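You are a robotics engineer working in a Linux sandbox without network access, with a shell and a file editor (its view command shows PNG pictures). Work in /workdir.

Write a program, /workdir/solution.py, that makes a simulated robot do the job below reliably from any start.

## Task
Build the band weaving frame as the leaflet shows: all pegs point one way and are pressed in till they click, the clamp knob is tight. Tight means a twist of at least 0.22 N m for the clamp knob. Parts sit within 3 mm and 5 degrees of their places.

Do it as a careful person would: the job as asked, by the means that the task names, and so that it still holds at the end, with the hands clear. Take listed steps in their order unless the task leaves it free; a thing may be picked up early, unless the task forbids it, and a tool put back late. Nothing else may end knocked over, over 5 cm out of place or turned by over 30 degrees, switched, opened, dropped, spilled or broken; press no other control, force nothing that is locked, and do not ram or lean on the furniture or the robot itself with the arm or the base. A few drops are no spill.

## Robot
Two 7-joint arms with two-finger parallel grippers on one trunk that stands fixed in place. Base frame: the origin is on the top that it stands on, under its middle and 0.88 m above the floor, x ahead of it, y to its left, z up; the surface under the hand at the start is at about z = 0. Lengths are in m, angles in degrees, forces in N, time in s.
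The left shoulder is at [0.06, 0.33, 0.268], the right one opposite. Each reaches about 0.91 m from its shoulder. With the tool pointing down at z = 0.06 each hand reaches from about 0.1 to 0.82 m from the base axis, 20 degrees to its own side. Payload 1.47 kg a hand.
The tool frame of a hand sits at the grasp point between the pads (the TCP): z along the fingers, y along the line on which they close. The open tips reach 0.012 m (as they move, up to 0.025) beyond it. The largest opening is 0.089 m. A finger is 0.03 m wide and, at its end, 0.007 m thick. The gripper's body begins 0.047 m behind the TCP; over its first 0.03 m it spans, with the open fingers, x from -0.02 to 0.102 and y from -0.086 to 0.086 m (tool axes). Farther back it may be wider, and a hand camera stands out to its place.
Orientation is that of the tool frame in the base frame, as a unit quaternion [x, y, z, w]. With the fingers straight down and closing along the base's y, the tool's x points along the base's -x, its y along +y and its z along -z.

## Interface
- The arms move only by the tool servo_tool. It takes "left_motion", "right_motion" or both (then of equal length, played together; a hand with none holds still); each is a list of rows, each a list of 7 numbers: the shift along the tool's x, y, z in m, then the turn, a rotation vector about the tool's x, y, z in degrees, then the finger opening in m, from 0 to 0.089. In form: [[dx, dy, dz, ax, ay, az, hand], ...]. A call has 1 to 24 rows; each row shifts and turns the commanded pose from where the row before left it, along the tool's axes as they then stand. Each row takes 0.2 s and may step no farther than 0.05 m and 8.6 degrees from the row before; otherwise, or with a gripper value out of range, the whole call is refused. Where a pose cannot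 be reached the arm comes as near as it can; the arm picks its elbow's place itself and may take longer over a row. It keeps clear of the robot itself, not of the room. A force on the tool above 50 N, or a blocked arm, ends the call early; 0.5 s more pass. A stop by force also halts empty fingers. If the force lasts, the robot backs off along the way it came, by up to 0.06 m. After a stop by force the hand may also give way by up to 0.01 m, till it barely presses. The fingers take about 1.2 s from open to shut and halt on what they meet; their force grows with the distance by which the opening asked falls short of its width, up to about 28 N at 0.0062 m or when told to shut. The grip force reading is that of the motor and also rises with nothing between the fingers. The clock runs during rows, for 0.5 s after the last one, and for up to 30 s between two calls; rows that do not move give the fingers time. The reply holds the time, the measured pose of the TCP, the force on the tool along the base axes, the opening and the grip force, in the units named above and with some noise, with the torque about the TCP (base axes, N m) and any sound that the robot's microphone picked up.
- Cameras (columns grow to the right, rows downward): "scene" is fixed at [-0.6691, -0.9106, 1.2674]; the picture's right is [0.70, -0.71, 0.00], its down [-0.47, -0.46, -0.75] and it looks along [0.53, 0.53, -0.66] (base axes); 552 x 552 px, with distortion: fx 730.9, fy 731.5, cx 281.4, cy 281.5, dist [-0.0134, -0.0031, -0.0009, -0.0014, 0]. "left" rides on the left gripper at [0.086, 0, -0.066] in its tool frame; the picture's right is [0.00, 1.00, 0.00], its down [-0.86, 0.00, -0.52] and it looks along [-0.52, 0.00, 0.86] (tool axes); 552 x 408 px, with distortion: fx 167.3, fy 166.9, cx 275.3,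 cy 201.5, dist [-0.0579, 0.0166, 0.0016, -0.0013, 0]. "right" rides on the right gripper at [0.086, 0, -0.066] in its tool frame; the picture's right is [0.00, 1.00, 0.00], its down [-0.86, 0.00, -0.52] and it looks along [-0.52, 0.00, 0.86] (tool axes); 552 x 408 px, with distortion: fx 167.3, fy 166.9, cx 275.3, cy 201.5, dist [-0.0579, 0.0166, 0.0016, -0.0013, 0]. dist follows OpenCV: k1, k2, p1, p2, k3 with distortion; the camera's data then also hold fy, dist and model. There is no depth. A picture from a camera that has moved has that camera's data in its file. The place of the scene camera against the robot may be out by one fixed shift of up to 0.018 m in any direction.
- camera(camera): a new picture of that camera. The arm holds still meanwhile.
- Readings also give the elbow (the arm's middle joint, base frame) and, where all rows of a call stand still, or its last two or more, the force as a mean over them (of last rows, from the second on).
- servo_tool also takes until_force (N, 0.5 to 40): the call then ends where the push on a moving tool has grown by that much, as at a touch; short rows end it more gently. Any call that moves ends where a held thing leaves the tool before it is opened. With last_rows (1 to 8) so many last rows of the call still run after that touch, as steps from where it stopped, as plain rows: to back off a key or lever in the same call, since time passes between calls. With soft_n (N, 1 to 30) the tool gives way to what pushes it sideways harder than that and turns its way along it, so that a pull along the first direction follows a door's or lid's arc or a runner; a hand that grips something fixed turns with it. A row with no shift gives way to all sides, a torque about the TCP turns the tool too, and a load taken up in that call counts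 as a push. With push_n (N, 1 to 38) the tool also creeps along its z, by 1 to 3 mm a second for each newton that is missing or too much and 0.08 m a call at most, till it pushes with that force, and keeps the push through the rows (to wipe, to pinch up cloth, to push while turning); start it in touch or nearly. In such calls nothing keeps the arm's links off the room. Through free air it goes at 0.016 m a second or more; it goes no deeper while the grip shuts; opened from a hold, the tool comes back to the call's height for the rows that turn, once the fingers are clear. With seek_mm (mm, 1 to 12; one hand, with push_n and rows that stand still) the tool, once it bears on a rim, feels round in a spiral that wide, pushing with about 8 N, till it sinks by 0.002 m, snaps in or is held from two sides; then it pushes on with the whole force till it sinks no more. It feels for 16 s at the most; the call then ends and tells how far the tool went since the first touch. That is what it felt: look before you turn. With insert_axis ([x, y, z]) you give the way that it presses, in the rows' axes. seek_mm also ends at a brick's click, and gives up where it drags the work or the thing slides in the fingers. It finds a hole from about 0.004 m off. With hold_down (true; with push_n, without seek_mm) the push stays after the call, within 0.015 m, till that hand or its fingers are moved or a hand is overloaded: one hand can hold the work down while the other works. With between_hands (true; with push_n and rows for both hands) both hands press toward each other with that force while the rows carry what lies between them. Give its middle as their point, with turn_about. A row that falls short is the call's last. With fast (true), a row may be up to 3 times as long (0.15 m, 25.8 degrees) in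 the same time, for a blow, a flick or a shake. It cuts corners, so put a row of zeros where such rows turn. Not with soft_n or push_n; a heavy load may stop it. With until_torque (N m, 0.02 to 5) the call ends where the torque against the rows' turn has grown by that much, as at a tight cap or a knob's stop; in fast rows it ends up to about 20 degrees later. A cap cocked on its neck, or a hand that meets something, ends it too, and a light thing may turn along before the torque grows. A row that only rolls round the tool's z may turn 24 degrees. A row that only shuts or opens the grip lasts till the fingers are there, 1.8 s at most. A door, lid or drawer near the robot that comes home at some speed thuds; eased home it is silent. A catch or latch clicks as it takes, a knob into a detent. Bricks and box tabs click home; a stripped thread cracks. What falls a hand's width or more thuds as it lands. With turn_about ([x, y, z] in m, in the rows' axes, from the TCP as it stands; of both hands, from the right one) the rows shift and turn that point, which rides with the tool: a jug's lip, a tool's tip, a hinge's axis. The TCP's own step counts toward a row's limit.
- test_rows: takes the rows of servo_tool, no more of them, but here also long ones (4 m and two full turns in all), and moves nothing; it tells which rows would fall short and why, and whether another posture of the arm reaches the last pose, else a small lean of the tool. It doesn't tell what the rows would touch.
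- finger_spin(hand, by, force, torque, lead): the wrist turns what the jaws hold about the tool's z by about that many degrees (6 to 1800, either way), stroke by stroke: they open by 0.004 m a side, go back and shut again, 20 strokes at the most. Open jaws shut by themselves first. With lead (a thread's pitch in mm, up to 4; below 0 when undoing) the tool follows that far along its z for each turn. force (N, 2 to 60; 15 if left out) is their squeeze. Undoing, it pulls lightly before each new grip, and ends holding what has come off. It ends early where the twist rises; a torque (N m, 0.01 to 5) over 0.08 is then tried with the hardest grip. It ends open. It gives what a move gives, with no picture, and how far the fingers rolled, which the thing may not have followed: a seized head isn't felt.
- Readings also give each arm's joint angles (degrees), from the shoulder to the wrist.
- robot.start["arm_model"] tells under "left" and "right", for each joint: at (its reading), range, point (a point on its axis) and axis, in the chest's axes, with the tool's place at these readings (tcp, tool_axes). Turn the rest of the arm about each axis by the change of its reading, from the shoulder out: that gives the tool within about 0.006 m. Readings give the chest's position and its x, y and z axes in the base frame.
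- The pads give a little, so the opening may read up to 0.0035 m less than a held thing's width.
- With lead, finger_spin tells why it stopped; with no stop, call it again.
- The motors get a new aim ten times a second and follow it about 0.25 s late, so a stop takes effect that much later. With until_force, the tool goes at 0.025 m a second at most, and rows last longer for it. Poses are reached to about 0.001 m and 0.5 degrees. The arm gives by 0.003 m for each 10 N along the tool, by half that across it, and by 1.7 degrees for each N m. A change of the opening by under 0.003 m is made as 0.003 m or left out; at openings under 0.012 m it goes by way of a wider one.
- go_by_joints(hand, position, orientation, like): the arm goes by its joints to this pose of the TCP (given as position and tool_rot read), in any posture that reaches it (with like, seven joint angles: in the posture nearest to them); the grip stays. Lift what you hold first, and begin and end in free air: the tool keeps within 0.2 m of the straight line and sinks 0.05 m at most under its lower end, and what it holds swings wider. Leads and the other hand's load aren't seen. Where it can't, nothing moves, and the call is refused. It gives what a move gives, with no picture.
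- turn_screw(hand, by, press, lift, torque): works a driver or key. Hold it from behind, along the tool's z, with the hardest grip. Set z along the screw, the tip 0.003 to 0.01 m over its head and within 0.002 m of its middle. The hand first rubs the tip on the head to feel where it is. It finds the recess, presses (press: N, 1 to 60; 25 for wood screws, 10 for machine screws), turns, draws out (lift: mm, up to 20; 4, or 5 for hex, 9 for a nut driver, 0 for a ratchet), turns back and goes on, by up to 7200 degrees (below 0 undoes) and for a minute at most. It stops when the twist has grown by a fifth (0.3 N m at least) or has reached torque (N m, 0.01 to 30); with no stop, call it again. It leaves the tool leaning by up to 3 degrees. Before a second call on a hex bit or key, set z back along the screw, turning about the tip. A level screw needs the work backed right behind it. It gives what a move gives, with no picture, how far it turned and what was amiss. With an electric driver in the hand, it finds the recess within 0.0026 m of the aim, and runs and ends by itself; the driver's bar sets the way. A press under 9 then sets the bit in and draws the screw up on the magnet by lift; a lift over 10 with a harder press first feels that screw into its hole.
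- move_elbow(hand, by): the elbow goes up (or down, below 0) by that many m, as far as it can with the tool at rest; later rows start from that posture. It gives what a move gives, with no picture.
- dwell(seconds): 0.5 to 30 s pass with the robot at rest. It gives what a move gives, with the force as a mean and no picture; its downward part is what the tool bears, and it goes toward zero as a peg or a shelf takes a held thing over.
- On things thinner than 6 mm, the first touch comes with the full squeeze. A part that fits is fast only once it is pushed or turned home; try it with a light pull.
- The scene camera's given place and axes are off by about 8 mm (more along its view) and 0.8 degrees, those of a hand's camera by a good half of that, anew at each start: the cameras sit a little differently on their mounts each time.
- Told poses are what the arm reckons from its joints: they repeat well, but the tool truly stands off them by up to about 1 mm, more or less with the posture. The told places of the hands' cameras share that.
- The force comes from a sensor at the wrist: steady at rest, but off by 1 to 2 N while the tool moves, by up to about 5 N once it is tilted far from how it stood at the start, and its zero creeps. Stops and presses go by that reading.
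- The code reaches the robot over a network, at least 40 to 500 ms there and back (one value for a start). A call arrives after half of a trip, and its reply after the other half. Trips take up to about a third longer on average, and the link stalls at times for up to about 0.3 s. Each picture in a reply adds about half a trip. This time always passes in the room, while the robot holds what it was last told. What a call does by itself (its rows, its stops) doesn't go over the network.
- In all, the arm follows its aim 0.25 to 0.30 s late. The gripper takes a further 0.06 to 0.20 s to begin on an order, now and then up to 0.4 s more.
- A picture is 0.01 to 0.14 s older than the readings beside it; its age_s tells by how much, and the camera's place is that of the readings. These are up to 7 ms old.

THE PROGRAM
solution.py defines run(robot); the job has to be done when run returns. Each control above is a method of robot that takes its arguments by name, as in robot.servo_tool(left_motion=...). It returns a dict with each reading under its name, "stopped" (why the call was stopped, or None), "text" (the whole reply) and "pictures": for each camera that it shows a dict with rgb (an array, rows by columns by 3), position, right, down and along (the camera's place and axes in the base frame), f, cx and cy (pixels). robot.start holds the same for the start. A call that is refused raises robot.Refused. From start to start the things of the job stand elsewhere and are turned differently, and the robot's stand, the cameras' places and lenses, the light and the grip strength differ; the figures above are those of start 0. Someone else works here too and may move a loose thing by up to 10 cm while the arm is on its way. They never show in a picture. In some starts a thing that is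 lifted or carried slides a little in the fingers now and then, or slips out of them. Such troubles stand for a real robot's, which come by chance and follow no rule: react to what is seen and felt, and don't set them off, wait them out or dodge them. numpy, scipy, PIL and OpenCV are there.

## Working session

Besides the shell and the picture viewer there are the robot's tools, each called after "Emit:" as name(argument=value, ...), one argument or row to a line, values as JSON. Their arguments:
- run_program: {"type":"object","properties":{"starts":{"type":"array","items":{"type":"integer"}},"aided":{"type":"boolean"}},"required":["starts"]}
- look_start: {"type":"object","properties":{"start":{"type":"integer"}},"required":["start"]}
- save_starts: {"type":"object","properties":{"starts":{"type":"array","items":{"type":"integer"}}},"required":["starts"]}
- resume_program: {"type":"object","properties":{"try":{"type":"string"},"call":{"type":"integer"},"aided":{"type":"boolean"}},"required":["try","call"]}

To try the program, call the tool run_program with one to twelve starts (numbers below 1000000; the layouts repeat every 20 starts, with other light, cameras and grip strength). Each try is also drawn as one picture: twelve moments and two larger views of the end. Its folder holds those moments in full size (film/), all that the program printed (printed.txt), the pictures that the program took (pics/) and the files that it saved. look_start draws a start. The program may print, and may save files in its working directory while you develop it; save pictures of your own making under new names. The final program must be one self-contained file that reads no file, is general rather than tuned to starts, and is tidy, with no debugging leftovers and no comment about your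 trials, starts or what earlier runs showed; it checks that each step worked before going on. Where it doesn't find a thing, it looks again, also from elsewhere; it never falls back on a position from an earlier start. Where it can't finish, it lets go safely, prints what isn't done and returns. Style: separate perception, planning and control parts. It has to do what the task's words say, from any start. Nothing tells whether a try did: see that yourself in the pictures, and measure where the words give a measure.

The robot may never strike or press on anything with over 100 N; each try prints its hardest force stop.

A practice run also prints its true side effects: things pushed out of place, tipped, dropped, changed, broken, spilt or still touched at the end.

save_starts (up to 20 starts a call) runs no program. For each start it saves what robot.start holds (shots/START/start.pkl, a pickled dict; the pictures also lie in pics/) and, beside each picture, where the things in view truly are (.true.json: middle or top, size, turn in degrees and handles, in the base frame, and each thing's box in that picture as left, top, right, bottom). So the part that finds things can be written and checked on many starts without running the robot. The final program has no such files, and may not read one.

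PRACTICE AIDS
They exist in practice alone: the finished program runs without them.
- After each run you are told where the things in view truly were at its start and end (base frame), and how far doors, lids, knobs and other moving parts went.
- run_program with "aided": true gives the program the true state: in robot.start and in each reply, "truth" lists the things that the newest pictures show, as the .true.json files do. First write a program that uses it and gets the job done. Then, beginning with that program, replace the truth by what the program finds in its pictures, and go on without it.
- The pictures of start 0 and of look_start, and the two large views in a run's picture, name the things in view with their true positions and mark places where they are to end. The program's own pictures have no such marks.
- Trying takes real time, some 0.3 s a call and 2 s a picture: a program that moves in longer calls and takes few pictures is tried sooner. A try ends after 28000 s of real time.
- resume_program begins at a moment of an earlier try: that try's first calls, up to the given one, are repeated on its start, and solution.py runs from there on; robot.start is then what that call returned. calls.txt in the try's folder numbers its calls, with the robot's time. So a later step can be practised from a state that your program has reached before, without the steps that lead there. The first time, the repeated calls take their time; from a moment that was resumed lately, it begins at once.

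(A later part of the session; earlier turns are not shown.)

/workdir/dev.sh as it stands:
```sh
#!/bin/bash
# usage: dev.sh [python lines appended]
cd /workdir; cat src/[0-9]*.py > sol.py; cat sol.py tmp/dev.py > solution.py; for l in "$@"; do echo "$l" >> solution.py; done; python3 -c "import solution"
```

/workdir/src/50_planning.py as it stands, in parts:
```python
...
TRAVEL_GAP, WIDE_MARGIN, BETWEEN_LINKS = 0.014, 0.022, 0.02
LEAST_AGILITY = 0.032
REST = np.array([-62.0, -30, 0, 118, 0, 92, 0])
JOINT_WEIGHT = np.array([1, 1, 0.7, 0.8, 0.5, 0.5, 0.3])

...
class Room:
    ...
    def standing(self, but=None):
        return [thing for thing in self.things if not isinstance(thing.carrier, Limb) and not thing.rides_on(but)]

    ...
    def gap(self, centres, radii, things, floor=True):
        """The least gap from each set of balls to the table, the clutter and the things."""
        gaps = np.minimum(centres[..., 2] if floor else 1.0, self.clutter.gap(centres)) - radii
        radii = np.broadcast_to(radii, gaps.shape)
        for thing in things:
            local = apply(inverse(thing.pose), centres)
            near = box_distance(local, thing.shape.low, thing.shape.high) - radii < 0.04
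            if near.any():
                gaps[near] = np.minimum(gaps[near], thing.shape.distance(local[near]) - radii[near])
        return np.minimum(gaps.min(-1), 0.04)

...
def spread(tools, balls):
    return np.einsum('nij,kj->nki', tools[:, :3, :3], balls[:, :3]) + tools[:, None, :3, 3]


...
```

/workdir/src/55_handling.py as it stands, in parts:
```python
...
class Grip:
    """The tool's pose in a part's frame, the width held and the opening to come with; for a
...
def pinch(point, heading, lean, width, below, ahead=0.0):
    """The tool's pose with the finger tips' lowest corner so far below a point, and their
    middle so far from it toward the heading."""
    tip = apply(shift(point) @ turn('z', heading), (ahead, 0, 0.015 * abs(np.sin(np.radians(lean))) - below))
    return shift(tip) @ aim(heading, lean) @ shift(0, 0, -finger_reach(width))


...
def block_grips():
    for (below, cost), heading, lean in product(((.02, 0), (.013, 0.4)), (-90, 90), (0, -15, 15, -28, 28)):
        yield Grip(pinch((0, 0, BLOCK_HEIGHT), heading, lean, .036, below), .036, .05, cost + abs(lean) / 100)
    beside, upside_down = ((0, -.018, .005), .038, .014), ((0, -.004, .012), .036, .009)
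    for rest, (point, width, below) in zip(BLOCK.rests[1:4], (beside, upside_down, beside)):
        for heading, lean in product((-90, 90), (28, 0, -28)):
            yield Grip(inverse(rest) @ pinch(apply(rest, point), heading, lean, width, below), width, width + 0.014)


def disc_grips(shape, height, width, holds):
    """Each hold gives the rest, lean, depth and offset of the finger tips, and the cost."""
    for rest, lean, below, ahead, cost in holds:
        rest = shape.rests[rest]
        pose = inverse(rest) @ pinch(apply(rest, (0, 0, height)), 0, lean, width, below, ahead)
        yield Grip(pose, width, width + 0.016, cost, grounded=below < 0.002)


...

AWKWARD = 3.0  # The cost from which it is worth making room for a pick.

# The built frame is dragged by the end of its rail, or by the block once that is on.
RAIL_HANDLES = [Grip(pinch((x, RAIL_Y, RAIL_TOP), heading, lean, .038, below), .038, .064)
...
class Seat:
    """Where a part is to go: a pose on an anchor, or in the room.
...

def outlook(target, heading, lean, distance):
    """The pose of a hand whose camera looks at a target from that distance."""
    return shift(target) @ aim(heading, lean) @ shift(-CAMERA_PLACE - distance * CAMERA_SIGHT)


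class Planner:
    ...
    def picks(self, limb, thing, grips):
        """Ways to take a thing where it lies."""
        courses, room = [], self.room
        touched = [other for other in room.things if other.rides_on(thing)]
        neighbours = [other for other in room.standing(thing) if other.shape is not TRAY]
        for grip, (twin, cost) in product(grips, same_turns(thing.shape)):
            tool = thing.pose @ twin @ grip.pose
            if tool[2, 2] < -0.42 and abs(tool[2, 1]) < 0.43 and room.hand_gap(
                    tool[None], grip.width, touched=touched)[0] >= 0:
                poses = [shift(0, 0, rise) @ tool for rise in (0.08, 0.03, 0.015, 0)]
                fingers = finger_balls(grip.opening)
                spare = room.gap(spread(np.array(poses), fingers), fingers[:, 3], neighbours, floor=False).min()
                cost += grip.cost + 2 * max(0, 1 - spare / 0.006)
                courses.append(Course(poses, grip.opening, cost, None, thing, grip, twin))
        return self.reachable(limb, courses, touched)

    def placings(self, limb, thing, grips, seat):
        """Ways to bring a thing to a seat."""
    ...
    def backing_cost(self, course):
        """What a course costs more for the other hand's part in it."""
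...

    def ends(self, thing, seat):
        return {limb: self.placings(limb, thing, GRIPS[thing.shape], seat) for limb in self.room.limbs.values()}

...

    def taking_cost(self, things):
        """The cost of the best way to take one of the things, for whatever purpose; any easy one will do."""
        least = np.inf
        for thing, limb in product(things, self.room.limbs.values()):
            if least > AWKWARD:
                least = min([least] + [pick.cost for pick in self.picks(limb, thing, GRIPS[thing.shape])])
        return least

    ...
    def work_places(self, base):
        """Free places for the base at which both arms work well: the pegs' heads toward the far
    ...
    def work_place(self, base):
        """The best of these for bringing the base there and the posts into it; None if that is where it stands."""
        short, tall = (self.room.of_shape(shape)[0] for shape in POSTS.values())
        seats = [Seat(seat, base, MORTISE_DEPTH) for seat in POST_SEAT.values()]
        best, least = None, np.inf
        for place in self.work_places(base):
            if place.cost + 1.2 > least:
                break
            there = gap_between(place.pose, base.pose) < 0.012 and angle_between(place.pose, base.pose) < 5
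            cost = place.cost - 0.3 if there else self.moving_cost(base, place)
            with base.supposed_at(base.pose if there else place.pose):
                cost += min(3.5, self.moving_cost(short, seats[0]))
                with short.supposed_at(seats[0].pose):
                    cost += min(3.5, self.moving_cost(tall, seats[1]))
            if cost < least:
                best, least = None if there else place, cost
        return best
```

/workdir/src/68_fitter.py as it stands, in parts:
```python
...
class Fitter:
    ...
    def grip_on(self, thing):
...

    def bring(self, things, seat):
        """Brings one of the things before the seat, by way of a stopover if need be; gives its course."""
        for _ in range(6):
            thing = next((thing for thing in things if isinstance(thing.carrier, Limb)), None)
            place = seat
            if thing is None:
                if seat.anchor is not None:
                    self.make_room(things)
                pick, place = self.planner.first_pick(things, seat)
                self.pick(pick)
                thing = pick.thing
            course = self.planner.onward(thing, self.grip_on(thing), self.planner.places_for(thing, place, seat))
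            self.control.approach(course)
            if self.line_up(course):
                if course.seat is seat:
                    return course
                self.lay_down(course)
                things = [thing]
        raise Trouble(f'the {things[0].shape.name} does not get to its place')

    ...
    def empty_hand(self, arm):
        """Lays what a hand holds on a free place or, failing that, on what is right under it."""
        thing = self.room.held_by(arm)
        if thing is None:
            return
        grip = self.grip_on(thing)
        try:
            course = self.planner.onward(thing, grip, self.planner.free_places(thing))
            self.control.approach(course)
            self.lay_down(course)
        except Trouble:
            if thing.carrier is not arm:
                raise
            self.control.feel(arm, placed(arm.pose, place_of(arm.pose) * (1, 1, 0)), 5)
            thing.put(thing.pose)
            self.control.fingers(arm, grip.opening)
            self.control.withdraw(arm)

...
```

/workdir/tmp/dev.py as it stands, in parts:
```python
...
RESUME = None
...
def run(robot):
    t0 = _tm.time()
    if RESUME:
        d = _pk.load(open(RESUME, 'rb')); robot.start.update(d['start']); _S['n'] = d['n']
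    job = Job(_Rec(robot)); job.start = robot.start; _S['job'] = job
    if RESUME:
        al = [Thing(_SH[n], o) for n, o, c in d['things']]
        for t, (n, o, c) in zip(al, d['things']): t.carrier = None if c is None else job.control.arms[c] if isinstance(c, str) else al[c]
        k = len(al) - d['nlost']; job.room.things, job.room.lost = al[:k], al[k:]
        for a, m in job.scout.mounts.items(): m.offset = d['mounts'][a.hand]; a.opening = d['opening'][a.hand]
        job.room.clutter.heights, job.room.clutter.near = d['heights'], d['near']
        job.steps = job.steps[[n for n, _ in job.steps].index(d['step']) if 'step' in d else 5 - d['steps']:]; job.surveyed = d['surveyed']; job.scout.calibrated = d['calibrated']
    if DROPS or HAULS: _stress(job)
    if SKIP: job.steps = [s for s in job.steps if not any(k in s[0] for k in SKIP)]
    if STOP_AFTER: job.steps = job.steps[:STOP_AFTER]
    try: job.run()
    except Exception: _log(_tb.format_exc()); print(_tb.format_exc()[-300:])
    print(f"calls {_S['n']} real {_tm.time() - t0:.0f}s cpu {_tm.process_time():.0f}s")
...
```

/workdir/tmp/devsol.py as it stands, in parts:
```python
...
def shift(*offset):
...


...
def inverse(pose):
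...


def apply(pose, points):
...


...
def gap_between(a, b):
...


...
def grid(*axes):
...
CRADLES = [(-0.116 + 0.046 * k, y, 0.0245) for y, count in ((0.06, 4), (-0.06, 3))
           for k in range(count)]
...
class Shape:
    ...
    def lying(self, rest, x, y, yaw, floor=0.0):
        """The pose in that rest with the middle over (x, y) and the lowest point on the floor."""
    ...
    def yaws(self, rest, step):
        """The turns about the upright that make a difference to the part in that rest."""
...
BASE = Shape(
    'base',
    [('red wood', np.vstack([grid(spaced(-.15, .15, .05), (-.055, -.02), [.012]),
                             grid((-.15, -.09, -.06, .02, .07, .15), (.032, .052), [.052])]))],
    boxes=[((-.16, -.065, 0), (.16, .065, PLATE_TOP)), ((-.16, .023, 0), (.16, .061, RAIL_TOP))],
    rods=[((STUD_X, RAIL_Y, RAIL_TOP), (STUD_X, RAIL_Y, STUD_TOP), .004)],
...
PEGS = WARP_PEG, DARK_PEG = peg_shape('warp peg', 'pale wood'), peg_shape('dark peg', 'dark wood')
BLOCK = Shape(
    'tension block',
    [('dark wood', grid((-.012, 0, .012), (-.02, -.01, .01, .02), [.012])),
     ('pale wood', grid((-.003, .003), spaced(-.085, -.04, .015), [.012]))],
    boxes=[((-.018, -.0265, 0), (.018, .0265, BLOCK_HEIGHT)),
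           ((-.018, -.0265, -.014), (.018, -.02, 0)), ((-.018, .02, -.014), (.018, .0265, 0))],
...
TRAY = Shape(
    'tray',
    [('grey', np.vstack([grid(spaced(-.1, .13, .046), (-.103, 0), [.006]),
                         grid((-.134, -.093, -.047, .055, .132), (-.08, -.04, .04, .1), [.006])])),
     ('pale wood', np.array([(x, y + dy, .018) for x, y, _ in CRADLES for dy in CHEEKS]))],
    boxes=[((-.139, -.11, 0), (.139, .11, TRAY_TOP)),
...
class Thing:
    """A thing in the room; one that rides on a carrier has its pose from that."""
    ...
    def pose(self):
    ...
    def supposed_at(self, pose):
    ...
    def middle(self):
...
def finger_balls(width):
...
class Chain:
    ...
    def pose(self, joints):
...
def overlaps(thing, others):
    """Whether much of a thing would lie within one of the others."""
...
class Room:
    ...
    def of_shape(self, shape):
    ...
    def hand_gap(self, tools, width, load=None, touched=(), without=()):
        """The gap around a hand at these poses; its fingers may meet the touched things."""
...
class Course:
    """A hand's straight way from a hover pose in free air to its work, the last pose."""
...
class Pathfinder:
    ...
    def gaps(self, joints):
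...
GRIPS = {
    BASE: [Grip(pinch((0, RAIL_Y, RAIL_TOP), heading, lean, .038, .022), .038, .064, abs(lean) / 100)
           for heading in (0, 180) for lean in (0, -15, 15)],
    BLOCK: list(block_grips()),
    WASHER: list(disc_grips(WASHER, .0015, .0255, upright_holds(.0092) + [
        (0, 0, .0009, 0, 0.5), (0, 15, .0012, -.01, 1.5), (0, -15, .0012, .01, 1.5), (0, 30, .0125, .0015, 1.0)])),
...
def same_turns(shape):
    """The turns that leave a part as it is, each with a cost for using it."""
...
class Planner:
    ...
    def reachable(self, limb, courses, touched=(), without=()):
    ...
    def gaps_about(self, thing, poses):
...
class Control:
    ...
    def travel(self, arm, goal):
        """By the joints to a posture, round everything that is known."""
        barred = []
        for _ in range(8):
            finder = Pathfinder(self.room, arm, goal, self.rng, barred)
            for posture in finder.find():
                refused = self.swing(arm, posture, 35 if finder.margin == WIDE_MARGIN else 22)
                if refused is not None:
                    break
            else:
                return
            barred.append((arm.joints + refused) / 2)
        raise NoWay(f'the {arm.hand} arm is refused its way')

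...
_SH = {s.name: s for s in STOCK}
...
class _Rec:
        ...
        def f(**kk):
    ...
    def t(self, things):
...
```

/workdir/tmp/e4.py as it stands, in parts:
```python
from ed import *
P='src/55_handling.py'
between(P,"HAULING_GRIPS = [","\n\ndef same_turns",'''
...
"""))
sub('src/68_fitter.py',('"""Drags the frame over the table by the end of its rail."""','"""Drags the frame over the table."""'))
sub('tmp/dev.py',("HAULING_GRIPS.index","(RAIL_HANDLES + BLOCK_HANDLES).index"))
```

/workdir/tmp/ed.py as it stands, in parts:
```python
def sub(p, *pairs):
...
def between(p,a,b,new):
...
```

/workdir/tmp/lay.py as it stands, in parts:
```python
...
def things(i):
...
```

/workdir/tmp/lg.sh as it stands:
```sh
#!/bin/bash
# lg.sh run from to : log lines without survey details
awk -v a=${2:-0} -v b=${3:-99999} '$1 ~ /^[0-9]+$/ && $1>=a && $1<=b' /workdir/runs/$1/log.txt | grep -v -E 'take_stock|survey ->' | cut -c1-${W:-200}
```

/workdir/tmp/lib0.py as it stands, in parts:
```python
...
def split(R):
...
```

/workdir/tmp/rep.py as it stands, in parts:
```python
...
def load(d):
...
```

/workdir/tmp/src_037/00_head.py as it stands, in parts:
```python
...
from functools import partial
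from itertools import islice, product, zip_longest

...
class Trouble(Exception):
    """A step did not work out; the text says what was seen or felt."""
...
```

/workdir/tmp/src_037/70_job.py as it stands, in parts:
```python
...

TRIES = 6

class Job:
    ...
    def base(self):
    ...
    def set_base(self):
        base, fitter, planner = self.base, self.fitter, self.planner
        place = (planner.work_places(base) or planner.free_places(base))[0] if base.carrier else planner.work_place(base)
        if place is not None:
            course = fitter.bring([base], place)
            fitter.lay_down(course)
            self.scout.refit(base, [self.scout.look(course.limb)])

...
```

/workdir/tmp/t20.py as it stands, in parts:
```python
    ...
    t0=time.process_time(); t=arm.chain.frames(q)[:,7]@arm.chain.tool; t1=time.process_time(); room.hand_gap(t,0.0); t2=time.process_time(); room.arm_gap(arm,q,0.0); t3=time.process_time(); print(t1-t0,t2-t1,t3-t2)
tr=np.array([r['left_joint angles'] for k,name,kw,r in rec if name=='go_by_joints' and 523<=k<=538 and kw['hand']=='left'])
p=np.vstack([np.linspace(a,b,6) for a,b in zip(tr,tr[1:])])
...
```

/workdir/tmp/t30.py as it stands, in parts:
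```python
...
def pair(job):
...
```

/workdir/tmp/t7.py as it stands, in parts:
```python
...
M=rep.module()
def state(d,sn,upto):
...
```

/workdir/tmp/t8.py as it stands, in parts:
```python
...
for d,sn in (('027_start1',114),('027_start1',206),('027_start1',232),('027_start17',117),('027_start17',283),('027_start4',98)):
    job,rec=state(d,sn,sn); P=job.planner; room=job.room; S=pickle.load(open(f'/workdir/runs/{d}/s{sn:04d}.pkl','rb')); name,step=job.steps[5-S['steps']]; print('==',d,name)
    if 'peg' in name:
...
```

View /workdir/tmp/m.png

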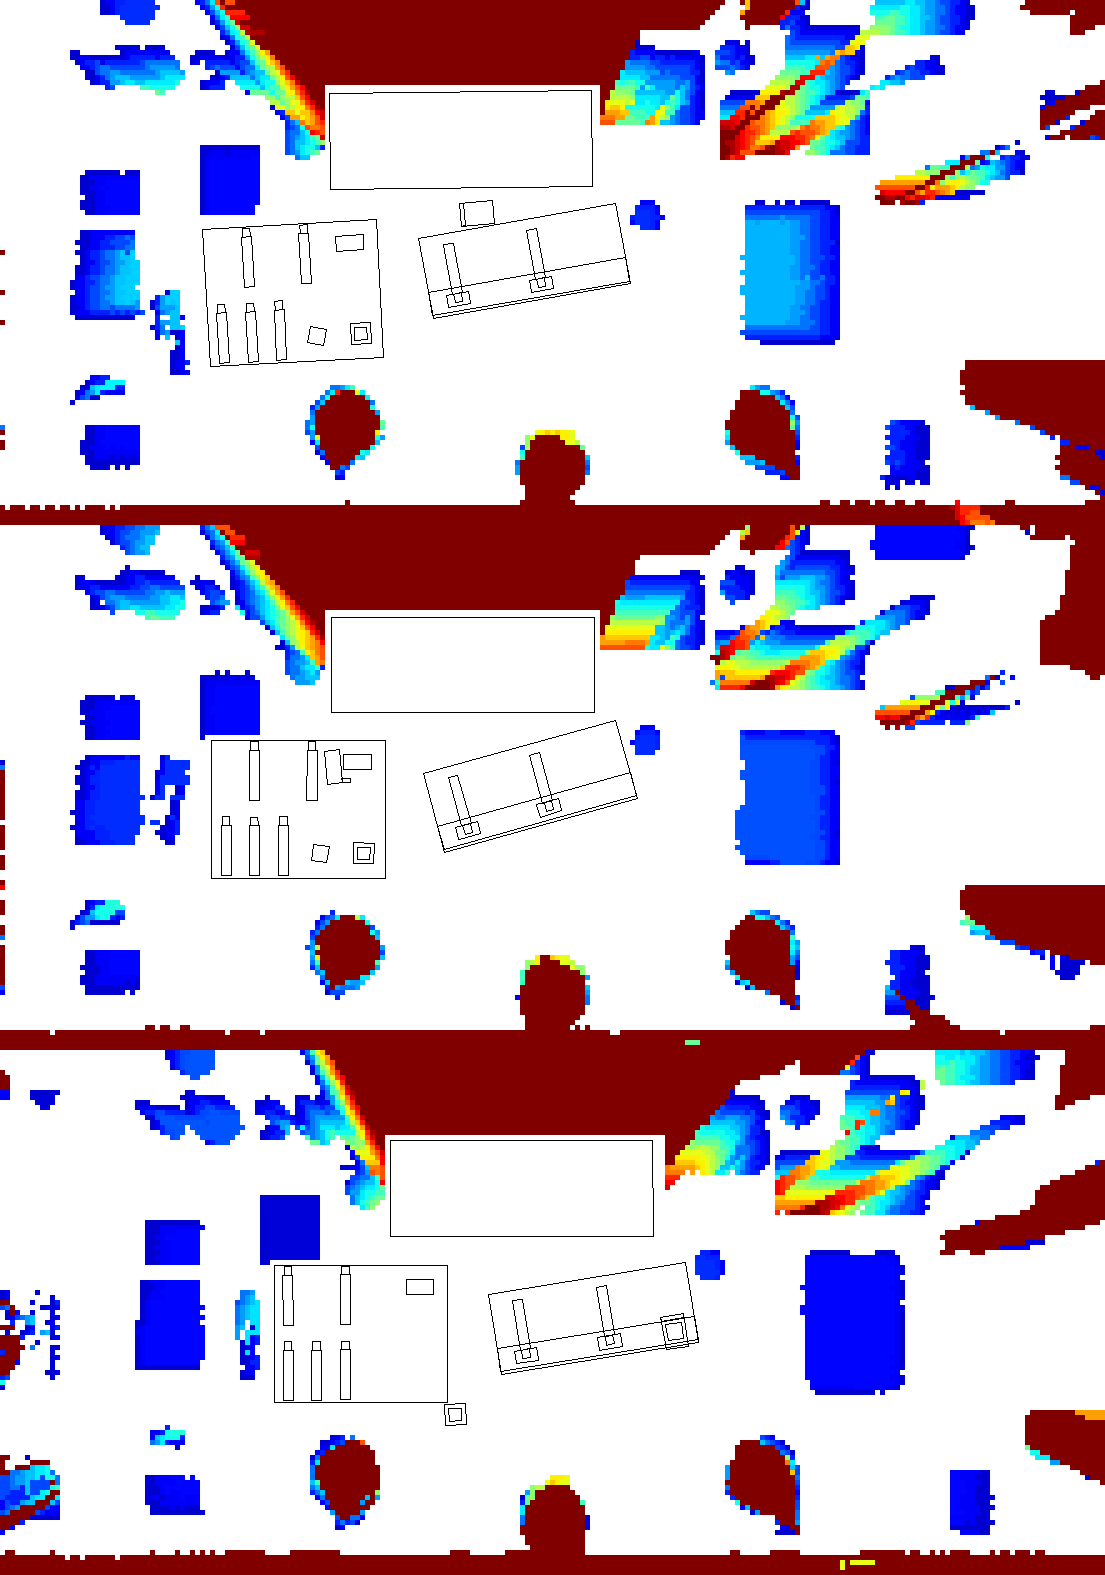

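```bash
cd /workdir/tmp; cat > t48.py <<'E'
from t7 import *
import collections
d,sn,name=sys.argv[1].split(':'); sn=int(sn); job,rec=state(d,sn,sn); P=job.planner; room=job.room; th=room.of_shape(M._SH[name])[0]
G=M.GRIPS[th.shape]; S=th.shape
room.things[:]=[th]; h=room.clutter.heights.copy(); room.clutter.heights[:]=0; room.clutter.distance=None
rest=S.chosen_rests[1]; pose=S.lying(rest,.3,0,0)
for k,g in enumerate(G):
    for tw,c in M.same_turns(S):
        tool=pose@tw@g.pose
        if tool[2,2]<-.3 and abs(tool[2,1])<.43:
            print(k,tool[2,:3].round(2).tolist(),'gap',round(room.hand_gap(tool[None],g.width,touched=[th])[0]*1e3,1),round(room.hand_gap(tool[None],g.opening,touched=[th])[0]*1e3,1), 'fingers',round((M.apply(tool,M.finger_balls(g.width)[:,:3])[:,2]-M.finger_balls(g.width)[:,3]).min()*1e3,1))
E
python3 t48.py "036_start67:853:clamp knob"; python3 t48.py "036_start63:467:tension block"
```

```text
2 [0.91, -0.0, -0.42] gap -1.5 -0.8 fingers -1.5
3 [0.84, 0.0, -0.54] gap -2.0 -1.1 fingers -2.0
4 [-0.91, 0.0, -0.42] gap -50.0 -50.0 fingers -1.5
5 [0.87, -0.0, -0.5] gap 3.1 4.0 fingers 3.1
6 [0.87, 0.0, -0.5] gap 3.1 4.0 fingers 3.1
8 [-0.91, -0.0, -0.42] gap -46.1 -46.1 fingers 2.4
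9 [0.0, 0.0, -1.0] gap 8.5 10.3 fingers 8.5
10 [0.0, 0.0, -1.0] gap 8.5 10.3 fingers 8.5
4 [0.88, 0.0, -0.47] gap 14.8 15.6 fingers 14.8
8 [-0.88, 0.0, -0.47] gap -27.0 -27.0 fingers 14.8
14 [0.88, 0.0, -0.47] gap 14.8 15.6 fingers 14.8
18 [-0.88, 0.0, -0.47] gap -27.0 -27.0 fingers 14.8
20 [0.88, 0.0, -0.47] gap 32.8 33.7 fingers 32.8
25 [-0.88, 0.0, -0.47] gap -9.1 -9.1 fingers 32.8
26 [0.88, 0.0, -0.47] gap 18.8 19.6 fingers 18.8
31 [-0.88, 0.0, -0.47] gap -23.0 -23.0 fingers 18.8
32 [0.88, 0.0, -0.47] gap 32.8 33.7 fingers 32.8
37 [-0.88, 0.0, -0.47] gap -9.1 -9.1 fingers 32.8
```

```bash
cd /workdir/tmp; cat > t49.py <<'E'
from t7 import *
import collections
d,sn,name=sys.argv[1].split(':'); sn=int(sn); job,rec=state(d,sn,sn); P=job.planner; room=job.room; th=room.of_shape(M._SH[name])[0]
G=M.GRIPS[th.shape]; S=th.shape; g=G[int(sys.argv[2])]
rest=S.chosen_rests[1]
def scan(tag):
    spots=M.grid(np.arange(0.15,0.44,0.03),np.arange(-.5,.5,.03),range(0,360,30)); poses=[S.lying(rest,*s) for s in spots]; gaps=P.gaps_about(th,poses)
    tw=next(t for t,c in M.same_turns(S) if (poses[0]@t@g.pose)[2,2]<-.3 and abs((poses[0]@t@g.pose)[2,1])<.1)
    ok=[k for k in range(len(spots)) if gaps[k]>.008]
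    tools=np.array([poses[k]@tw@g.pose for k in ok]); hg=room.hand_gap(tools,g.opening,touched=[th])
    ok=[k for k,x in zip(ok,hg) if x>=0]; print(tag,'hand ok',len(ok))
    for limb in room.limbs.values():
        cs=[M.Course([M.shift(0,0,r)@poses[k]@tw@g.pose for r in (.08,.03,.015,0)],g.opening,0,None,k) for k in ok]
        t0=time.time(); f=P.reachable(limb,cs,[],[th]); print(limb.hand,len(f),round(time.time()-t0),[((spots[c.thing]*(1e3,1e3,1)).round().astype(int).tolist(),round(gaps[c.thing]*1e3),round(c.cost,1)) for c in f[:14]])
scan('room')
E
python3 t49.py "036_start67:853:clamp knob" 5 | sed 's/np.float64//g';  python3 t49.py "036_start63:467:tension block" 4| sed 's/np.float64//g'
```

```text
room hand ok 281
left 38 2 [([360, 130, 180], 20, (0.5)), ([210, 130, 120], 20, (0.6)), ([150, 160, 90], 11, (0.6)), ([150, 190, 90], 11, (0.6)), ([180, 130, 120], 20, (0.6)), ([150, 130, 120], 28, (0.6)), ([330, 130, 150], 17, (0.6)), ([150, 160, 120], 12, (0.6)), ([240, 130, 150], 22, (0.6)), ([330, 130, 180], 19, (0.7)), ([210, 130, 150], 22, (0.7)), ([150, 220, 90], 11, (0.7)), ([150, 490, 150], 38, (0.8)), ([150, 460, 150], 11, (0.8))]
right 63 3 [([420, 280, 300], 13, (0.2)), ([150, 160, 120], 12, (0.3)), ([150, 130, 120], 28, (0.6)), ([270, -260, 30], 13, (0.6)), ([240, -260, 30], 22, (0.6)), ([210, -260, 30], 40, (0.6)), ([240, -350, 120], 40, (0.7)), ([150, -230, 60], 40, (0.7)), ([210, 130, 120], 20, (0.7)), ([270, -260, 0], 16, (0.7)), ([210, -350, 120], 40, (0.7)), ([240, -260, 0], 25, (0.8)), ([180, 130, 120], 20, (0.8)), ([180, -290, 90], 40, (0.9))]
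room hand ok 331
left 66 3 [([150, -140, 240], 40, (0.0)), ([180, -200, 270], 40, (0.0)), ([150, -200, 270], 40, (0.0)), ([150, -110, 240], 40, (0.1)), ([420, 430, 0], 19, (0.2)), ([210, -200, 270], 40, (0.2)), ([390, -260, 60], 24, (0.2)), ([420, -260, 60], 31, (0.2)), ([360, -230, 60], 39, (0.2)), ([150, -230, 270], 40, (0.2)), ([330, -230, 60], 40, (0.3)), ([390, 250, 0], 12, (0.3)), ([390, 220, 0], 16, (0.3)), ([390, 190, 0], 11, (0.4))]
right 86 3 [([180, -200, 270], 40, (0.6)), ([180, -140, 240], 40, (0.6)), ([150, -200, 270], 40, (0.6)), ([240, -500, 210], 16, (0.6)), ([150, -110, 240], 40, (0.6)), ([150, -140, 240], 40, (0.6)), ([270, -260, 30], 16, (0.6)), ([210, -500, 210], 16, (0.7)), ([180, -170, 240], 40, (0.7)), ([150, -170, 240], 40, (0.7)), ([240, -260, 300], 17, (0.7)), ([270, -230, 30], 40, (0.7)), ([210, -110, 210], 40, (0.7)), ([180, -500, 210], 19, (0.7))]
```

```bash
cd /workdir/tmp; python3 - <<'E'
from ed import *
between('src/55_handling.py',"    beside, upside_down =","def disc_grips",'''    beside, upside_down = ((0, -.018, .005), .038, .014), ((0, -.004, .012), .036, .009)
    for rest, (point, width, below) in zip(BLOCK.rests[1:4], (beside, upside_down, beside)):
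        for higher, heading, lean in product((0, 0.015), (-90, 90), (28, 0, -28)):
            pose = inverse(rest) @ pinch(apply(rest, point), heading, lean, width, below - higher)
            yield Grip(pose, width, width + 0.014, 30 * higher)
    on_end = BLOCK.chosen_rests[1]
    for heading in range(0, 360, 90):
        yield Grip(inverse(on_end) @ pinch(apply(on_end, (0, -.08, .012)), heading, 0, .016, .015), .016, .032)


''')
between('src/55_handling.py',"    def ends(self","    def taking_cost(self",'''    def ends(self, thing, seat, grips=None):
        return {limb: self.placings(limb, thing, grips or GRIPS[thing.shape], seat) for limb in self.room.limbs.values()}

    def best_pick(self, things, ends):
        """The pick that leads most cheaply to one of the placings, and that cost."""
        pairs = [(pick.cost + placing.cost, pick, placing) for thing in things for limb, placings in ends.items()
                 for pick in self.picks(limb, thing, grips_of(placings))
                 for placing in placings if placing.grip is pick.grip]
        best, least = None, np.inf
        for cost, pick, placing in sorted(pairs, key=lambda pair: pair[0]):
            if cost < least and cost + self.backing_cost(placing) < least:
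                best, least = pick, cost + self.backing_cost(placing)
        return best, least

    def moving_cost(self, thing, seat):
        return self.best_pick([thing], self.ends(thing, seat))[1]

    def gaps_about(self, thing, poses):
        balls = thing.shape.balls
        return self.room.gap(spread(np.array(poses), balls), balls[:, 3], self.room.standing(thing), floor=False)

    def roomy(self, thing, poses, grips):
        """At which of a thing's poses there is room for a hand in one of the grips."""
        roomy = np.zeros(len(poses), bool)
        for grip, (twin, _) in product(grips, same_turns(thing.shape)):
            tools = poses @ twin @ grip.pose
            doubtful = ~roomy & from_above(tools)
            if doubtful.any():
                roomy[doubtful] = self.room.hand_gap(tools[doubtful], grip.opening, without=[thing]) >= 0
        return roomy

    def free_places(self, thing, *grip_sets):
        """Where a thing can be laid down, with room for a grip of each set: in an empty cradle, or
        on the bare table, the right way up if that may be, else half way or as it is now."""
        shape, room = thing.shape, self.room
        for tray, cradle in product(room.of_shape(TRAY), CRADLES):
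            if shape in PEGS and not overlaps(Thing(shape, tray.pose @ shift(cradle)), room.standing(thing)):
                yield Seat(shift(cradle), tray, 0.012)
        as_it_is = max(shape.rests, key=lambda rest: rest[2, :3] @ thing.pose[2, :3])
        for rest in shape.chosen_rests + [as_it_is] * all(rest is not as_it_is for rest in shape.chosen_rests):
            spots = grid(np.arange(0.15, 0.43, 0.03), np.arange(-0.5, 0.5, 0.03), shape.yaws(rest, 30))
            poses = np.array([shape.lying(rest, *spot) for spot in spots])
            gaps = self.gaps_about(thing, poses)
            costs = 0.5 + 30 * (0.04 - gaps) + 2 * np.hypot(spots[:, 0] - 0.32, (spots[:, 1] - thing.middle[1]) / 2)
            free = gaps > 0.012
            for grips in grip_sets:
                free[free] = self.roomy(thing, poses[free], grips)
            yield from [Seat(poses[k], cost=costs[k]) for k in np.argsort(costs) if free[k]][:250]

    def stopovers(self, thing, grips, ends):
        """Free places for a thing in one of the grips, from which a pick leads to one of the placings."""
        for place in self.free_places(thing, grips, grips_of(sum(ends.values(), []))):
            with thing.supposed_at(place.pose):
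                onward = self.best_pick([thing], ends)[1]
            if onward < np.inf:
                yield replace(place, cost=place.cost + onward)

    def places_for(self, thing, grip, planned, seat):
        """Where to take a held thing, in the order of liking."""
        yield from dict.fromkeys((planned, seat))
        if thing.shape is BASE:
            yield from self.work_places(thing)
        else:
            yield from islice(self.stopovers(thing, [grip], self.ends(thing, seat)), 40)
        yield from self.free_places(thing, [grip])

    def first_pick(self, things, seat):
        """The pick to begin with and where to take the thing: to the seat if that goes well, else
        to a stopover, else to any free place at which to think again."""
        ends = self.ends(things[0], seat)
        best, least = self.best_pick(things, ends)
        place = seat
        if least > AWKWARD + seat.cost and things[0].shape is not BASE:
            holds = {thing: grips_of(self.all_picks(thing)) for thing in things}
            for thing, grips in holds.items():
                for stopover in islice(self.stopovers(thing, grips, ends), 10 if best else 120):
                    pick, cost = self.best_pick([thing], self.ends(thing, stopover, grips))
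                    if cost < least:
                        best, least, place = pick, cost, stopover
                    if least < 4.0 and place is not seat:
                        return best, place
            for thing, grips in holds.items() if best is None and any(ends.values()) else []:
                for place in self.free_places(thing, grips):
                    pick = self.best_pick([thing], self.ends(thing, place, grips))[0]
                    if pick and gap_between(place.pose, thing.pose) > 0.05:
                        return pick, place
        if best is None:
            raise Trouble(f'no hand can bring the {things[0].shape.name} to its place')
        return best, place

    def all_picks(self, thing):
        return [pick for limb in self.room.limbs.values() for pick in self.picks(limb, thing, GRIPS[thing.shape])]

''')
sub('src/55_handling.py',
("""        for thing, limb in product(things, self.room.limbs.values()):
            if least > AWKWARD:
                least = min([least] + [pick.cost for pick in self.picks(limb, thing, GRIPS[thing.shape])])
""","""        for thing in things:
            if least > AWKWARD:
                least = min([least] + [pick.cost for pick in self.all_picks(thing)])
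"""),
("""            if tool[2, 2] < -0.42 and abs(tool[2, 1]) < 0.43 and room.hand_gap(
                    tool[None], grip.width, touched=touched)[0] >= 0:
""","""            if from_above(tool) and room.hand_gap(tool[None], grip.width, touched=touched)[0] >= 0:
"""),
("""def outlook(target""",'''def from_above(tools):
    """Whether hands at these poses point far enough down, and close near enough level, to take a thing up."""
    return (tools[..., 2, 2] < -0.42) & (abs(tools[..., 2, 1]) < 0.43)


def grips_of(courses):
    return list(dict.fromkeys(course.grip for course in courses))


def outlook(target'''),
("AWKWARD = 3.0  # The cost from which it is worth making room for a pick.\n\n",""))
sub('src/50_planning.py',("LEAST_AGILITY = 0.032\n","LEAST_AGILITY = 0.032\nAWKWARD = 3.0  # The cost of a course from which it pays to look for a detour.\n"))
sub('src/68_fitter.py',
("""            course = self.planner.onward(thing, self.grip_on(thing), self.planner.places_for(thing, place, seat))
""","""            grip = self.grip_on(thing)
            course = self.planner.onward(thing, grip, self.planner.places_for(thing, grip, place, seat))
"""),
("self.planner.free_places(thing))","self.planner.free_places(thing, [grip]))"),
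("        for _ in range(6):\n            thing = next(","        for _ in range(8):\n            thing = next("))
sub('src/70_job.py',
("""        place = (planner.work_places(base) or planner.free_places(base))[0] if base.carrier else planner.work_place(base)
""","""        place = planner.work_place(base)
"""))
sub('src/55_handling.py',
('''        """The best of these for bringing the base there and the posts into it; None if that is where it stands."""
''','''        """The best of these for bringing the base there and the posts into it; None if that is where it stands."""
        if base.carrier is not None:
            return next(iter(self.work_places(base) or self.free_places(base)), None)
'''))
sub('src/00_head.py',("islice, product, zip_longest","islice, product"))
E
time python3 t46.py "036_start62:237:short post" "036_start64:178:short post" "036_start63:467:tension block" "036_start68:581:tension block" "036_start66:982:washer" "036_start67:853:clamp knob" "035_start58:686:tension block" 2>&1 | cut -c1-200
```

```text
===== 036_start62:237:short post
[119. -59.  10.] [0. 1. 0.] -158 taking 2.136375933801046
first_pick -> g37 right c2.14 at[122 -68  31] z[-0.16, 0.39, -0.91] q[ 43   4  -5 171 -86 -24  12] via [ 150. -140.] [3.3s]
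[ 240. -140.   10.] [-0.  1.  0.] 90 taking 0.012708934523749072
first_pick -> g26 left c0.01 at[ 307 -140   30] z[-0.71, 0.0, -0.71] q[  48   51    0   80   32   84 -145]  [0.8s]
===== 036_start64:178:short post
[198. -70.  10.] [-0. -1.  0.] 14 taking inf
drag -> left c0.00 at[163 -50  47] z[-0.0, -0.0, -1.0] q[ 74   6   1 145   0  29  45] by [-34.6  20.    0. ] [1.4s]
first_pick -> g12 right c1.10 at[161 -40  31] z[0.1, -0.41, -0.91] q[ 77   9   0 142 -14  52 -16]  [1.0s]
===== 036_start63:467:tension block
[391. 152.  19.] [-0. -0. -1.] 6 taking inf
drag -> None [0.2s]
haul -> 0 left c0.00 at[ 303 -116   64] z[-0.07, 0.42, -0.91] q[ 65  38   0  90  -7  76 -13] [-20.   34.6  -0. ] [0.4s]
first_pick -> g38 right c0.82 at[392 136  47] z[0.05, -0.47, -0.88] q[ 61  51   0  70 -15  82 -29] via [212.5 -84.3] [13.2s]
[210. -80.  58.] [ 0. -1.  0.] 30 taking 9.624488639956938e-08
first_pick -> g4 right c1.43 at[196 -56  38] z[0.44, -0.76, -0.47] q[ 86  32   0 121 -30  85 165]  [0.6s]
===== 036_start68:581:tension block
[317. 340.  26.] [ 1. -0.  0.] -33 taking 2.28352815775469
first_pick -> g50 left c3.28 at[319 341  55] z[0.47, 0.04, -0.88] q[   3  -18  -22  169 -144   -1  -50] via [ 150. -235.] [12.7s]
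[ 150. -230.   58.] [ 0. -1.  0.] 0 taking 0.7374718154288469
first_pick -> g4 right c1.03 at[ 150 -203   38] z[-0.0, -0.88, -0.47] q[ 98  21 -22 144  -7  77 169]  [0.6s]
===== 036_start66:982:washer
[427. -88.   2.] [-0. -0.  1.] 2 taking inf
drag -> left c0.29 at[387 -88  29] z[0.0, 0.0, -1.0] q[  52   28    0  114    0   37 -128] by [-40.   0.   0.] [1.7s]
first_pick -> g6 right c1.50 at[386 -91  28] z[-0.12, -0.23, -0.97] q[ 39  18   0 130  -8  47 -17]  [2.1s]
===== 036_start67:853:clamp knob
[152. 155.  10.] [-0. -0. -1.] 3 taking 0.4097314722694064
first_pick -> g6 right c0.69 at[160 160  30] z[-0.42, -0.27, -0.87] q[71 39  0 95 19 71 27] via [180. -90.] [7.7s]
[180. -80.  16.] [0. 1. 0.] 180 taking 2.5458322189683065
first_pick -> g10 right c2.55 at[180 -76  33] z[0.0, -0.0, -1.0] q[ 64 -10   1 167   0  23 -26] via [ 275.  -358.7] [23.6s]
[ 270. -350.   16.] [0. 1. 0.] -150 taking 1.3256636040027399
first_pick -> g5 right c1.33 at[ 260 -332   27] z[0.43, -0.75, -0.5] q[ 71  45   3 154 122 -50  20]  [1.3s]
===== 035_start58:686:tension block
[326. 284.  28.] [ 0. -0.  1.] 81 taking inf
drag -> left c0.50 at[266 309  76] z[-0.26, -0.0, -0.97] q[  4 -25   1 167   2  53   3] by [-34.6  20.    0. ] [1.6s]
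first_pick -> g2 left c0.15 at[266 308  54] z[-0.26, 0.04, -0.97] q[  6 -20   1 168   0  47  -2]  [0.9s]
real	1m21.686s
user	1m21.430s
sys	0m0.406s
```

```bash
cd /workdir/tmp; python3 - <<'E'
from ed import *
sub('src/70_job.py',("TRIES = 6","TRIES = 8"))
sub('tmp/dev.py',("""        d = _pk.load(open(RESUME, 'rb'));""","""        q = np.r_[robot.start['left_joint angles'], robot.start['right_joint angles'], robot.start['time_s'] / 20]
        d = _pk.load(open(RESUME if isinstance(RESUME, str) else min(RESUME, key=lambda f: abs(RESUME[f] - q).max()), 'rb'));"""))
E
cat > res.py <<'E'
"""res.py run:sn ... -> prints a RESUME dict"""
import rep,sys
out={}
for a in sys.argv[1:]:
    d,sn=a.split(':'); sn=int(sn); last=[r for n,name,kw,r in rep.load(d) if n<=sn and isinstance(r,dict) and name!='camera'][-1]
    out[f'/workdir/runs/{d}/s{sn:04d}.pkl']=last['left_joint angles']+last['right_joint angles']+[last['time_s']/20]
print('RESUME='+repr(out))
E
cd ..; ./dev.sh "$(python3 tmp/res.py 036_start62:237 036_start64:178 036_start63:467 036_start68:581 036_start66:982 036_start67:853 035_start58:686)" STOP_AFTER=1; tail -3 solution.py | cut -c1-200; sed -n '176,181p' runs/036_start64/calls.txt | cut -c1-150
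```

```text
SKIP = ()
RESUME={'/workdir/runs/036_start62/s0237.pkl': [-63.5, -30.0, 0.9, 118.0, 0.7, 92.0, -0.8, 73.3, -34.2, 3.3, 162.2, 1.6, 59.5, -3.0, 22.919999999999998], '/workdir/runs/036_start64/s0178.pkl': [-63.6,
STOP_AFTER=1
176 306.9 s go_by_joints
177 308.6 s go_by_joints
178 308.6 s camera
179 313.7 s go_by_joints
180 314.9 s go_by_joints
181 316.2 s go_by_joints
```

Emit:
resume_program(
  try="036_start64",
  call=178,
  aided=true,
)

```text
start 64: the program ran to its end; ended at 425 s after 62 calls; force stops 0; side effects: none; picture: runs/037_start64/film.png
truly, at the start (base frame, m): weaving frame base middle [0.249, 0.06, 0.053], turned 124.0 degrees; short frame post middle [0.199, -0.16, 0.01], turned 95.0 degrees; tall frame post middle [0.249, -0.233, 0.01], turned -96.0 degrees; tension block middle [0.314, 0.309, 0.031], turned -86.0 degrees; brass washer middle [0.197, 0.362, 0.019], turned -86.0 degrees; warp peg middle [0.199, 0.513, 0.024], turned -86.0 degrees; dark heddle peg middle [0.202, 0.467, 0.024], turned -86.0 degrees; warp peg middle [0.205, 0.421, 0.024], turned -86.0 degrees; warp peg middle [0.318, 0.521, 0.024], turned -86.0 degrees; warp peg middle [0.321, 0.475, 0.024], turned -86.0 degrees; warp peg middle [0.324, 0.429, 0.024], turned -86.0 degrees; warp peg middle [0.327, 0.383, 0.024], turned -86.0 degrees; clamp knob middle [0.202, 0.292, 0.018], turned -86.0 degrees; gummed tape dispenser lever middle [0.155, 0.872, 0.186], turned to -0.0 degrees (shut 0.0, open 65.0); weaving frame leaflet middle [0.53, 0.145, 0.133], turned -90.0 degrees; rubber stamp middle [0.12, 0.71, 0.039], turned -90.0 degrees
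truly, at the end (base frame, m): weaving frame base middle [0.291, 0.06, 0.053], turned 95.0 degrees; short frame post middle [0.251, 0.037, 0.119], turned 95.0 degrees; tall frame post middle [0.249, -0.233, 0.01], turned -96.0 degrees; tension block middle [0.314, 0.309, 0.031], turned -86.0 degrees; brass washer middle [0.197, 0.362, 0.019], turned -86.0 degrees; warp peg middle [0.199, 0.513, 0.024], turned -86.0 degrees; dark heddle peg middle [0.202, 0.467, 0.024], turned -86.0 degrees; warp peg middle [0.205, 0.421, 0.024], turned -86.0 degrees; warp peg middle [0.318, 0.521, 0.024], turned -86.0 degrees; warp peg middle [0.321, 0.475, 0.024], turned -86.0 degrees; warp peg middle [0.324, 0.429, 0.024], turned -86.0 degrees; warp peg middle [0.327, 0.383, 0.024], turned -86.0 degrees; clamp knob middle [0.202, 0.292, 0.018], turned -86.0 degrees; bag sealer arm middle [0.11, -0.784, 0.141], turned to 20.0 degrees (shut 20.0, open 0.0); stapler arm middle [0.171, 0.6, 0.041], turned to -0.0 degrees (shut 0.0, open 9.0); bag sealer plug middle [0.393, -0.57, 0.085], turned -90.0 degrees
truly, parts that move: gummed tape dispenser lever turns from 0 (shut) to 65 (open) degrees: -0 at the start, -0 to -0 on the way, -0 at the end; stapler arm turns from 0 (shut) to 9 (open) degrees: -0 at the start, -0 to -0 on the way, -0 at the end; kitchen scale tare button slides from 0 (shut) to 2 (open) mm: -0 at the start, -0 to -0 on the way, -0 at the end; bag sealer arm turns from 20 (shut) to 0 (open) degrees: 20 at the start, 20 to 20 on the way, 20 at the end; packing table top center drawer slides from 0 (shut) to 288 (open) mm: 0 at the start, 0 to 0 on the way, 0 at the end
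The frame is built.
calls 240 real 116s cpu 11s
```

```bash
cd /workdir/tmp; W=170 ./lg.sh 037_start64 | grep -v "step ->" | head -40
```

```text
 178      0 === STEP the short post
 178      0 drag -> left c0.00 at[163 -50  47] z[-0.0, -0.0, -1.0] q[ 74   6   1 145   0  29  45] by [-34.6  20.    0. ] [1.6s]
 178      0 drag 
 192    338   feel -> left left[ 0.1  0.3 -5.6] F[ 0.4 -0.4  0.6] [0.0s]
 193    340   MOVED short frame post [-31.  17.   0.] to [167. -54.  10.] yaw 14.0 14.0 tilt 0
 194    343   feel -> left left[ 1.1 -1.8  1.6] F[ 0.1 -0.4  0. ] [0.0s]
 194    343 drag -> short post err[-3.5  3.9  0.3] yaw 14.0/14.0 tilt 0 [0.8s]
 194    343 first_pick -> g12 right c1.10 at[161 -40  31] z[0.1, -0.41, -0.91] q[ 77   9   0 142 -14  52 -16]  [1.1s]
 207    363 recheck short post err[-1.   0.8  0.3] yaw 14.3/14.0 tilt 0 ev80/80,0.97
 209    366 recheck short post err[-0.9  0.7  0.5] yaw 14.3/14.0 tilt 0 ev80/80,0.97
 213    372 feel -> right left[ 0.3 -0.3 -0.1] F[0.1 0.1 0. ] [0.0s]
 216    380 onward -> right c0.59 at[272  39 130] z[-0.9, -0.08, -0.42] q[  41   40    0   90   34  107 -153] [0.0s]
 220    386 side_views -> 30 left c1.86 at[180 151 172] z[-0.38, -0.66, -0.64] q[  4 -45   2 172  45  83  47] [1.9s]
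 225    394    views ['71/73', '22/22'] side mount [-0.5 -0.2 -0.3]
 225    394 sight -> short post err[0.9 0.3 0.7] yaw 94.9/95.0 tilt 90 ev22/22,0.70 slid[-0.   0.3 -0.6] [-0.1 -0.5  0.1] | base err[ 0.7  0.3 -0.1] yaw 95.0/95.0 tilt 0 
 226    396 slide_in 
 230    404   feel -> right left[ 0.3  0.  -1.8] F[ 0.2 -0.3  2.9] [0.0s]
 230    404 slide_in -> out -0.2 F[ 0.2 -0.3  2.9] [0.0s]
 232    409 feel -> right left[0.3 0.3 0.1] F[ 0.3 -0.2 -0.5] [0.0s]
 233    409 in_place -> True short post err[0.4 0.  0.5] yaw 95.1/95.0 tilt 90 ev69/72,0.69 [0.3s]
```

Emit:
resume_program(
  try="036_start63",
  call=467,
  aided=true,
)

```text
start 63: the program ran to its end; ended at 1248 s after 233 calls; force stops 0; side effects: none; picture: runs/038_start63/film.png
truly, at the start (base frame, m): weaving frame base middle [0.32, 0.078, 0.053], turned -83.0 degrees; short frame post middle [0.244, -0.128, 0.01], turned -92.0 degrees; tall frame post middle [0.233, -0.215, 0.01], turned -99.0 degrees; tension block middle [0.314, 0.322, 0.031], turned -87.0 degrees; brass washer middle [0.197, 0.375, 0.019], turned -87.0 degrees; warp peg middle [0.2, 0.527, 0.024], turned -87.0 degrees; dark heddle peg middle [0.203, 0.481, 0.024], turned -87.0 degrees; warp peg middle [0.205, 0.435, 0.024], turned -87.0 degrees; warp peg middle [0.32, 0.533, 0.024], turned -87.0 degrees; warp peg middle [0.323, 0.487, 0.024], turned -87.0 degrees; warp peg middle [0.325, 0.441, 0.024], turned -87.0 degrees; warp peg middle [0.328, 0.395, 0.024], turned -87.0 degrees; clamp knob middle [0.201, 0.306, 0.018], turned -87.0 degrees; weaving frame leaflet middle [0.53, 0.145, 0.133], turned -90.0 degrees; gummed tape dispenser lever middle [0.155, 0.872, 0.186], turned to -0.0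 degrees (shut 0.0, open 65.0); mailing carton front flap middle [0.679, -0.118, 0.139], turned to 100.0 degrees (shut 0.0, open 170.0)
truly, at the end (base frame, m): weaving frame base middle [0.302, 0.074, 0.053], turned 99.0 degrees; short frame post middle [0.264, 0.048, 0.119], turned 99.0 degrees; tall frame post middle [0.243, 0.18, 0.137], turned 99.0 degrees; tension block middle [0.313, -0.051, 0.066], turned 99.0 degrees; brass washer middle [0.197, 0.375, 0.019], turned -87.0 degrees; warp peg middle [0.2, 0.527, 0.024], turned -87.0 degrees; dark heddle peg middle [0.203, 0.481, 0.024], turned -87.0 degrees; warp peg middle [0.205, 0.435, 0.024], turned -87.0 degrees; warp peg middle [0.285, 0.187, 0.222], turned 99.0 degrees; warp peg middle [0.322, 0.487, 0.024], turned -87.0 degrees; warp peg middle [0.307, 0.054, 0.187], turned 99.0 degrees; warp peg middle [0.327, 0.395, 0.024], turned -87.0 degrees; clamp knob middle [0.201, 0.306, 0.018], turned -87.0 degrees; bag sealer arm middle [0.11, -0.784, 0.141], turned to 20.0 degrees (shut 20.0, open 0.0); gummed tape dispenser lever middle [0.155, 0.872, 0.186], turned to -0.0 degrees (shut 0.0, open 65.0); stapler arm middle [0.203, 0.601, 0.041], turned to -0.0 degrees (shut 0.0, open 9.0)
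truly, parts that move: gummed tape dispenser lever turns from 0 (shut) to 65 (open) degrees: -0 at the start, -0 to -0 on the way, -0 at the end; mailing carton front flap turns from 0 (shut) to 170 (open) degrees: 100 at the start, 100 to 100 on the way, 100 at the end; stapler arm turns from 0 (shut) to 9 (open) degrees: -0 at the start, -0 to -0 on the way, -0 at the end; kitchen scale tare button slides from 0 (shut) to 2 (open) mm: -0 at the start, -0 to -0 on the way, -0 at the end; bag sealer arm turns from 20 (shut) to 0 (open) degrees: 20 at the start, 20 to 20 on the way, 20 at the end
the tension block: no hand can bring the tension block to its place
The frame is built.
calls 700 real 512s cpu 82s
```

Emit:
resume_program(
  try="036_start67",
  call=853,
  aided=true,
)

```text
start 67: the program ran to its end; ended at 2881 s after 641 calls; force stops 3, the hardest at 101 N; side effects: ink pad was pushed out of place; stapler was pushed out of place; picture: runs/039_start67/film.png
truly, at the start (base frame, m): weaving frame base middle [0.236, -0.036, 0.053], turned 162.0 degrees; short frame post middle [0.232, -0.229, 0.01], turned -106.0 degrees; tall frame post middle [0.258, -0.333, 0.01], turned -91.0 degrees; tension block middle [0.323, 0.21, 0.031], turned -90.0 degrees; brass washer middle [0.21, 0.27, 0.019], turned -90.0 degrees; warp peg middle [0.221, 0.421, 0.024], turned -90.0 degrees; dark heddle peg middle [0.221, 0.375, 0.024], turned -90.0 degrees; warp peg middle [0.221, 0.329, 0.024], turned -90.0 degrees; warp peg middle [0.341, 0.421, 0.024], turned -90.0 degrees; warp peg middle [0.341, 0.375, 0.024], turned -90.0 degrees; warp peg middle [0.341, 0.329, 0.024], turned -90.0 degrees; warp peg middle [0.341, 0.283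, 0.024], turned -90.0 degrees; clamp knob middle [0.21, 0.2, 0.018], turned -90.0 degrees; weaving frame leaflet middle [0.53, 0.045, 0.133], turned -90.0 degrees; stapler arm middle [0.281, 0.484, 0.041], turned to -0.0 degrees (shut 0.0, open 9.0); mount board card middle [0.45, 0.42, 0.002], turned -90.0 degrees
truly, at the end (base frame, m): weaving frame base middle [0.353, 0.113, 0.053], turned 151.0 degrees; short frame post middle [0.349, 0.067, 0.119], turned 151.0 degrees; tall frame post middle [0.232, 0.133, 0.137], turned 151.0 degrees; tension block middle [0.456, 0.044, 0.066], turned 151.0 degrees; brass washer middle [0.441, 0.015, 0.087], turned 8.0 degrees; warp peg middle [0.205, 0.591, 0.024], turned -91.0 degrees; dark heddle peg middle [0.204, 0.545, 0.024], turned -91.0 degrees; warp peg middle [0.203, 0.499, 0.024], turned -91.0 degrees; warp peg middle [0.325, 0.588, 0.024], turned -91.0 degrees; warp peg middle [0.164, 0.421, 0.016], turned -86.0 degrees; warp peg middle [0.323, 0.496, 0.024], turned -91.0 degrees; warp peg middle [0.365, 0.289, 0.008], turned 38.0 degrees; clamp knob middle [0.074, 0.637, 0.01], turned -146.0 degrees; gummed tape dispenser lever middle [0.155, 0.772, 0.186], turned to -0.0 degrees (shut 0.0, open 65.0); stapler arm middle [0.282, 0.634, 0.041], turned to -0.0 degrees (shut 0.0, open 9.0); bag sealer plug middle [0.393, -0.67, 0.085], turned -90.0 degrees
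truly, parts that move: stapler arm turns from 0 (shut) to 9 (open) degrees: -0 at the start, -0 to -0 on the way, -0 at the end; gummed tape dispenser lever turns from 0 (shut) to 65 (open) degrees: -0 at the start, -0 to -0 on the way, -0 at the end; kitchen scale tare button slides from 0 (shut) to 2 (open) mm: -0 at the start, -0 to -0 on the way, -0 at the end; mailing carton front flap turns from 0 (shut) to 170 (open) degrees: 100 at the start, 100 to 100 on the way, 100 at the end; bag sealer arm turns from 20 (shut) to 0 (open) degrees: 20 at the start, 20 to 20 on the way, 20 at the end
the short post: the left arm was stopped: stopped (left hand): the force on the tool passed its limit at 50 N (the readings are from after the stop); the commanded pose is now the measured one
the short post: a tall post is not to be seen
the short post: the left arm was stopped: stopped (left hand): the force on the tool passed its limit at 101 N (the readings are from after the stop); the commanded pose is now the measured one
the short post: a tension block is not to be seen
the short post: the base is not to be seen
the short post: the left arm was stopped: stopped (left hand): the force on the tool passed its limit at 59 N (the readings are from after the stop); the commanded pose is now the measured one
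the short post: a warp peg is not to be seen
the short post: a clamp knob is not to be seen
Not done: the short post.
calls 819 real 2383s cpu 595s
```

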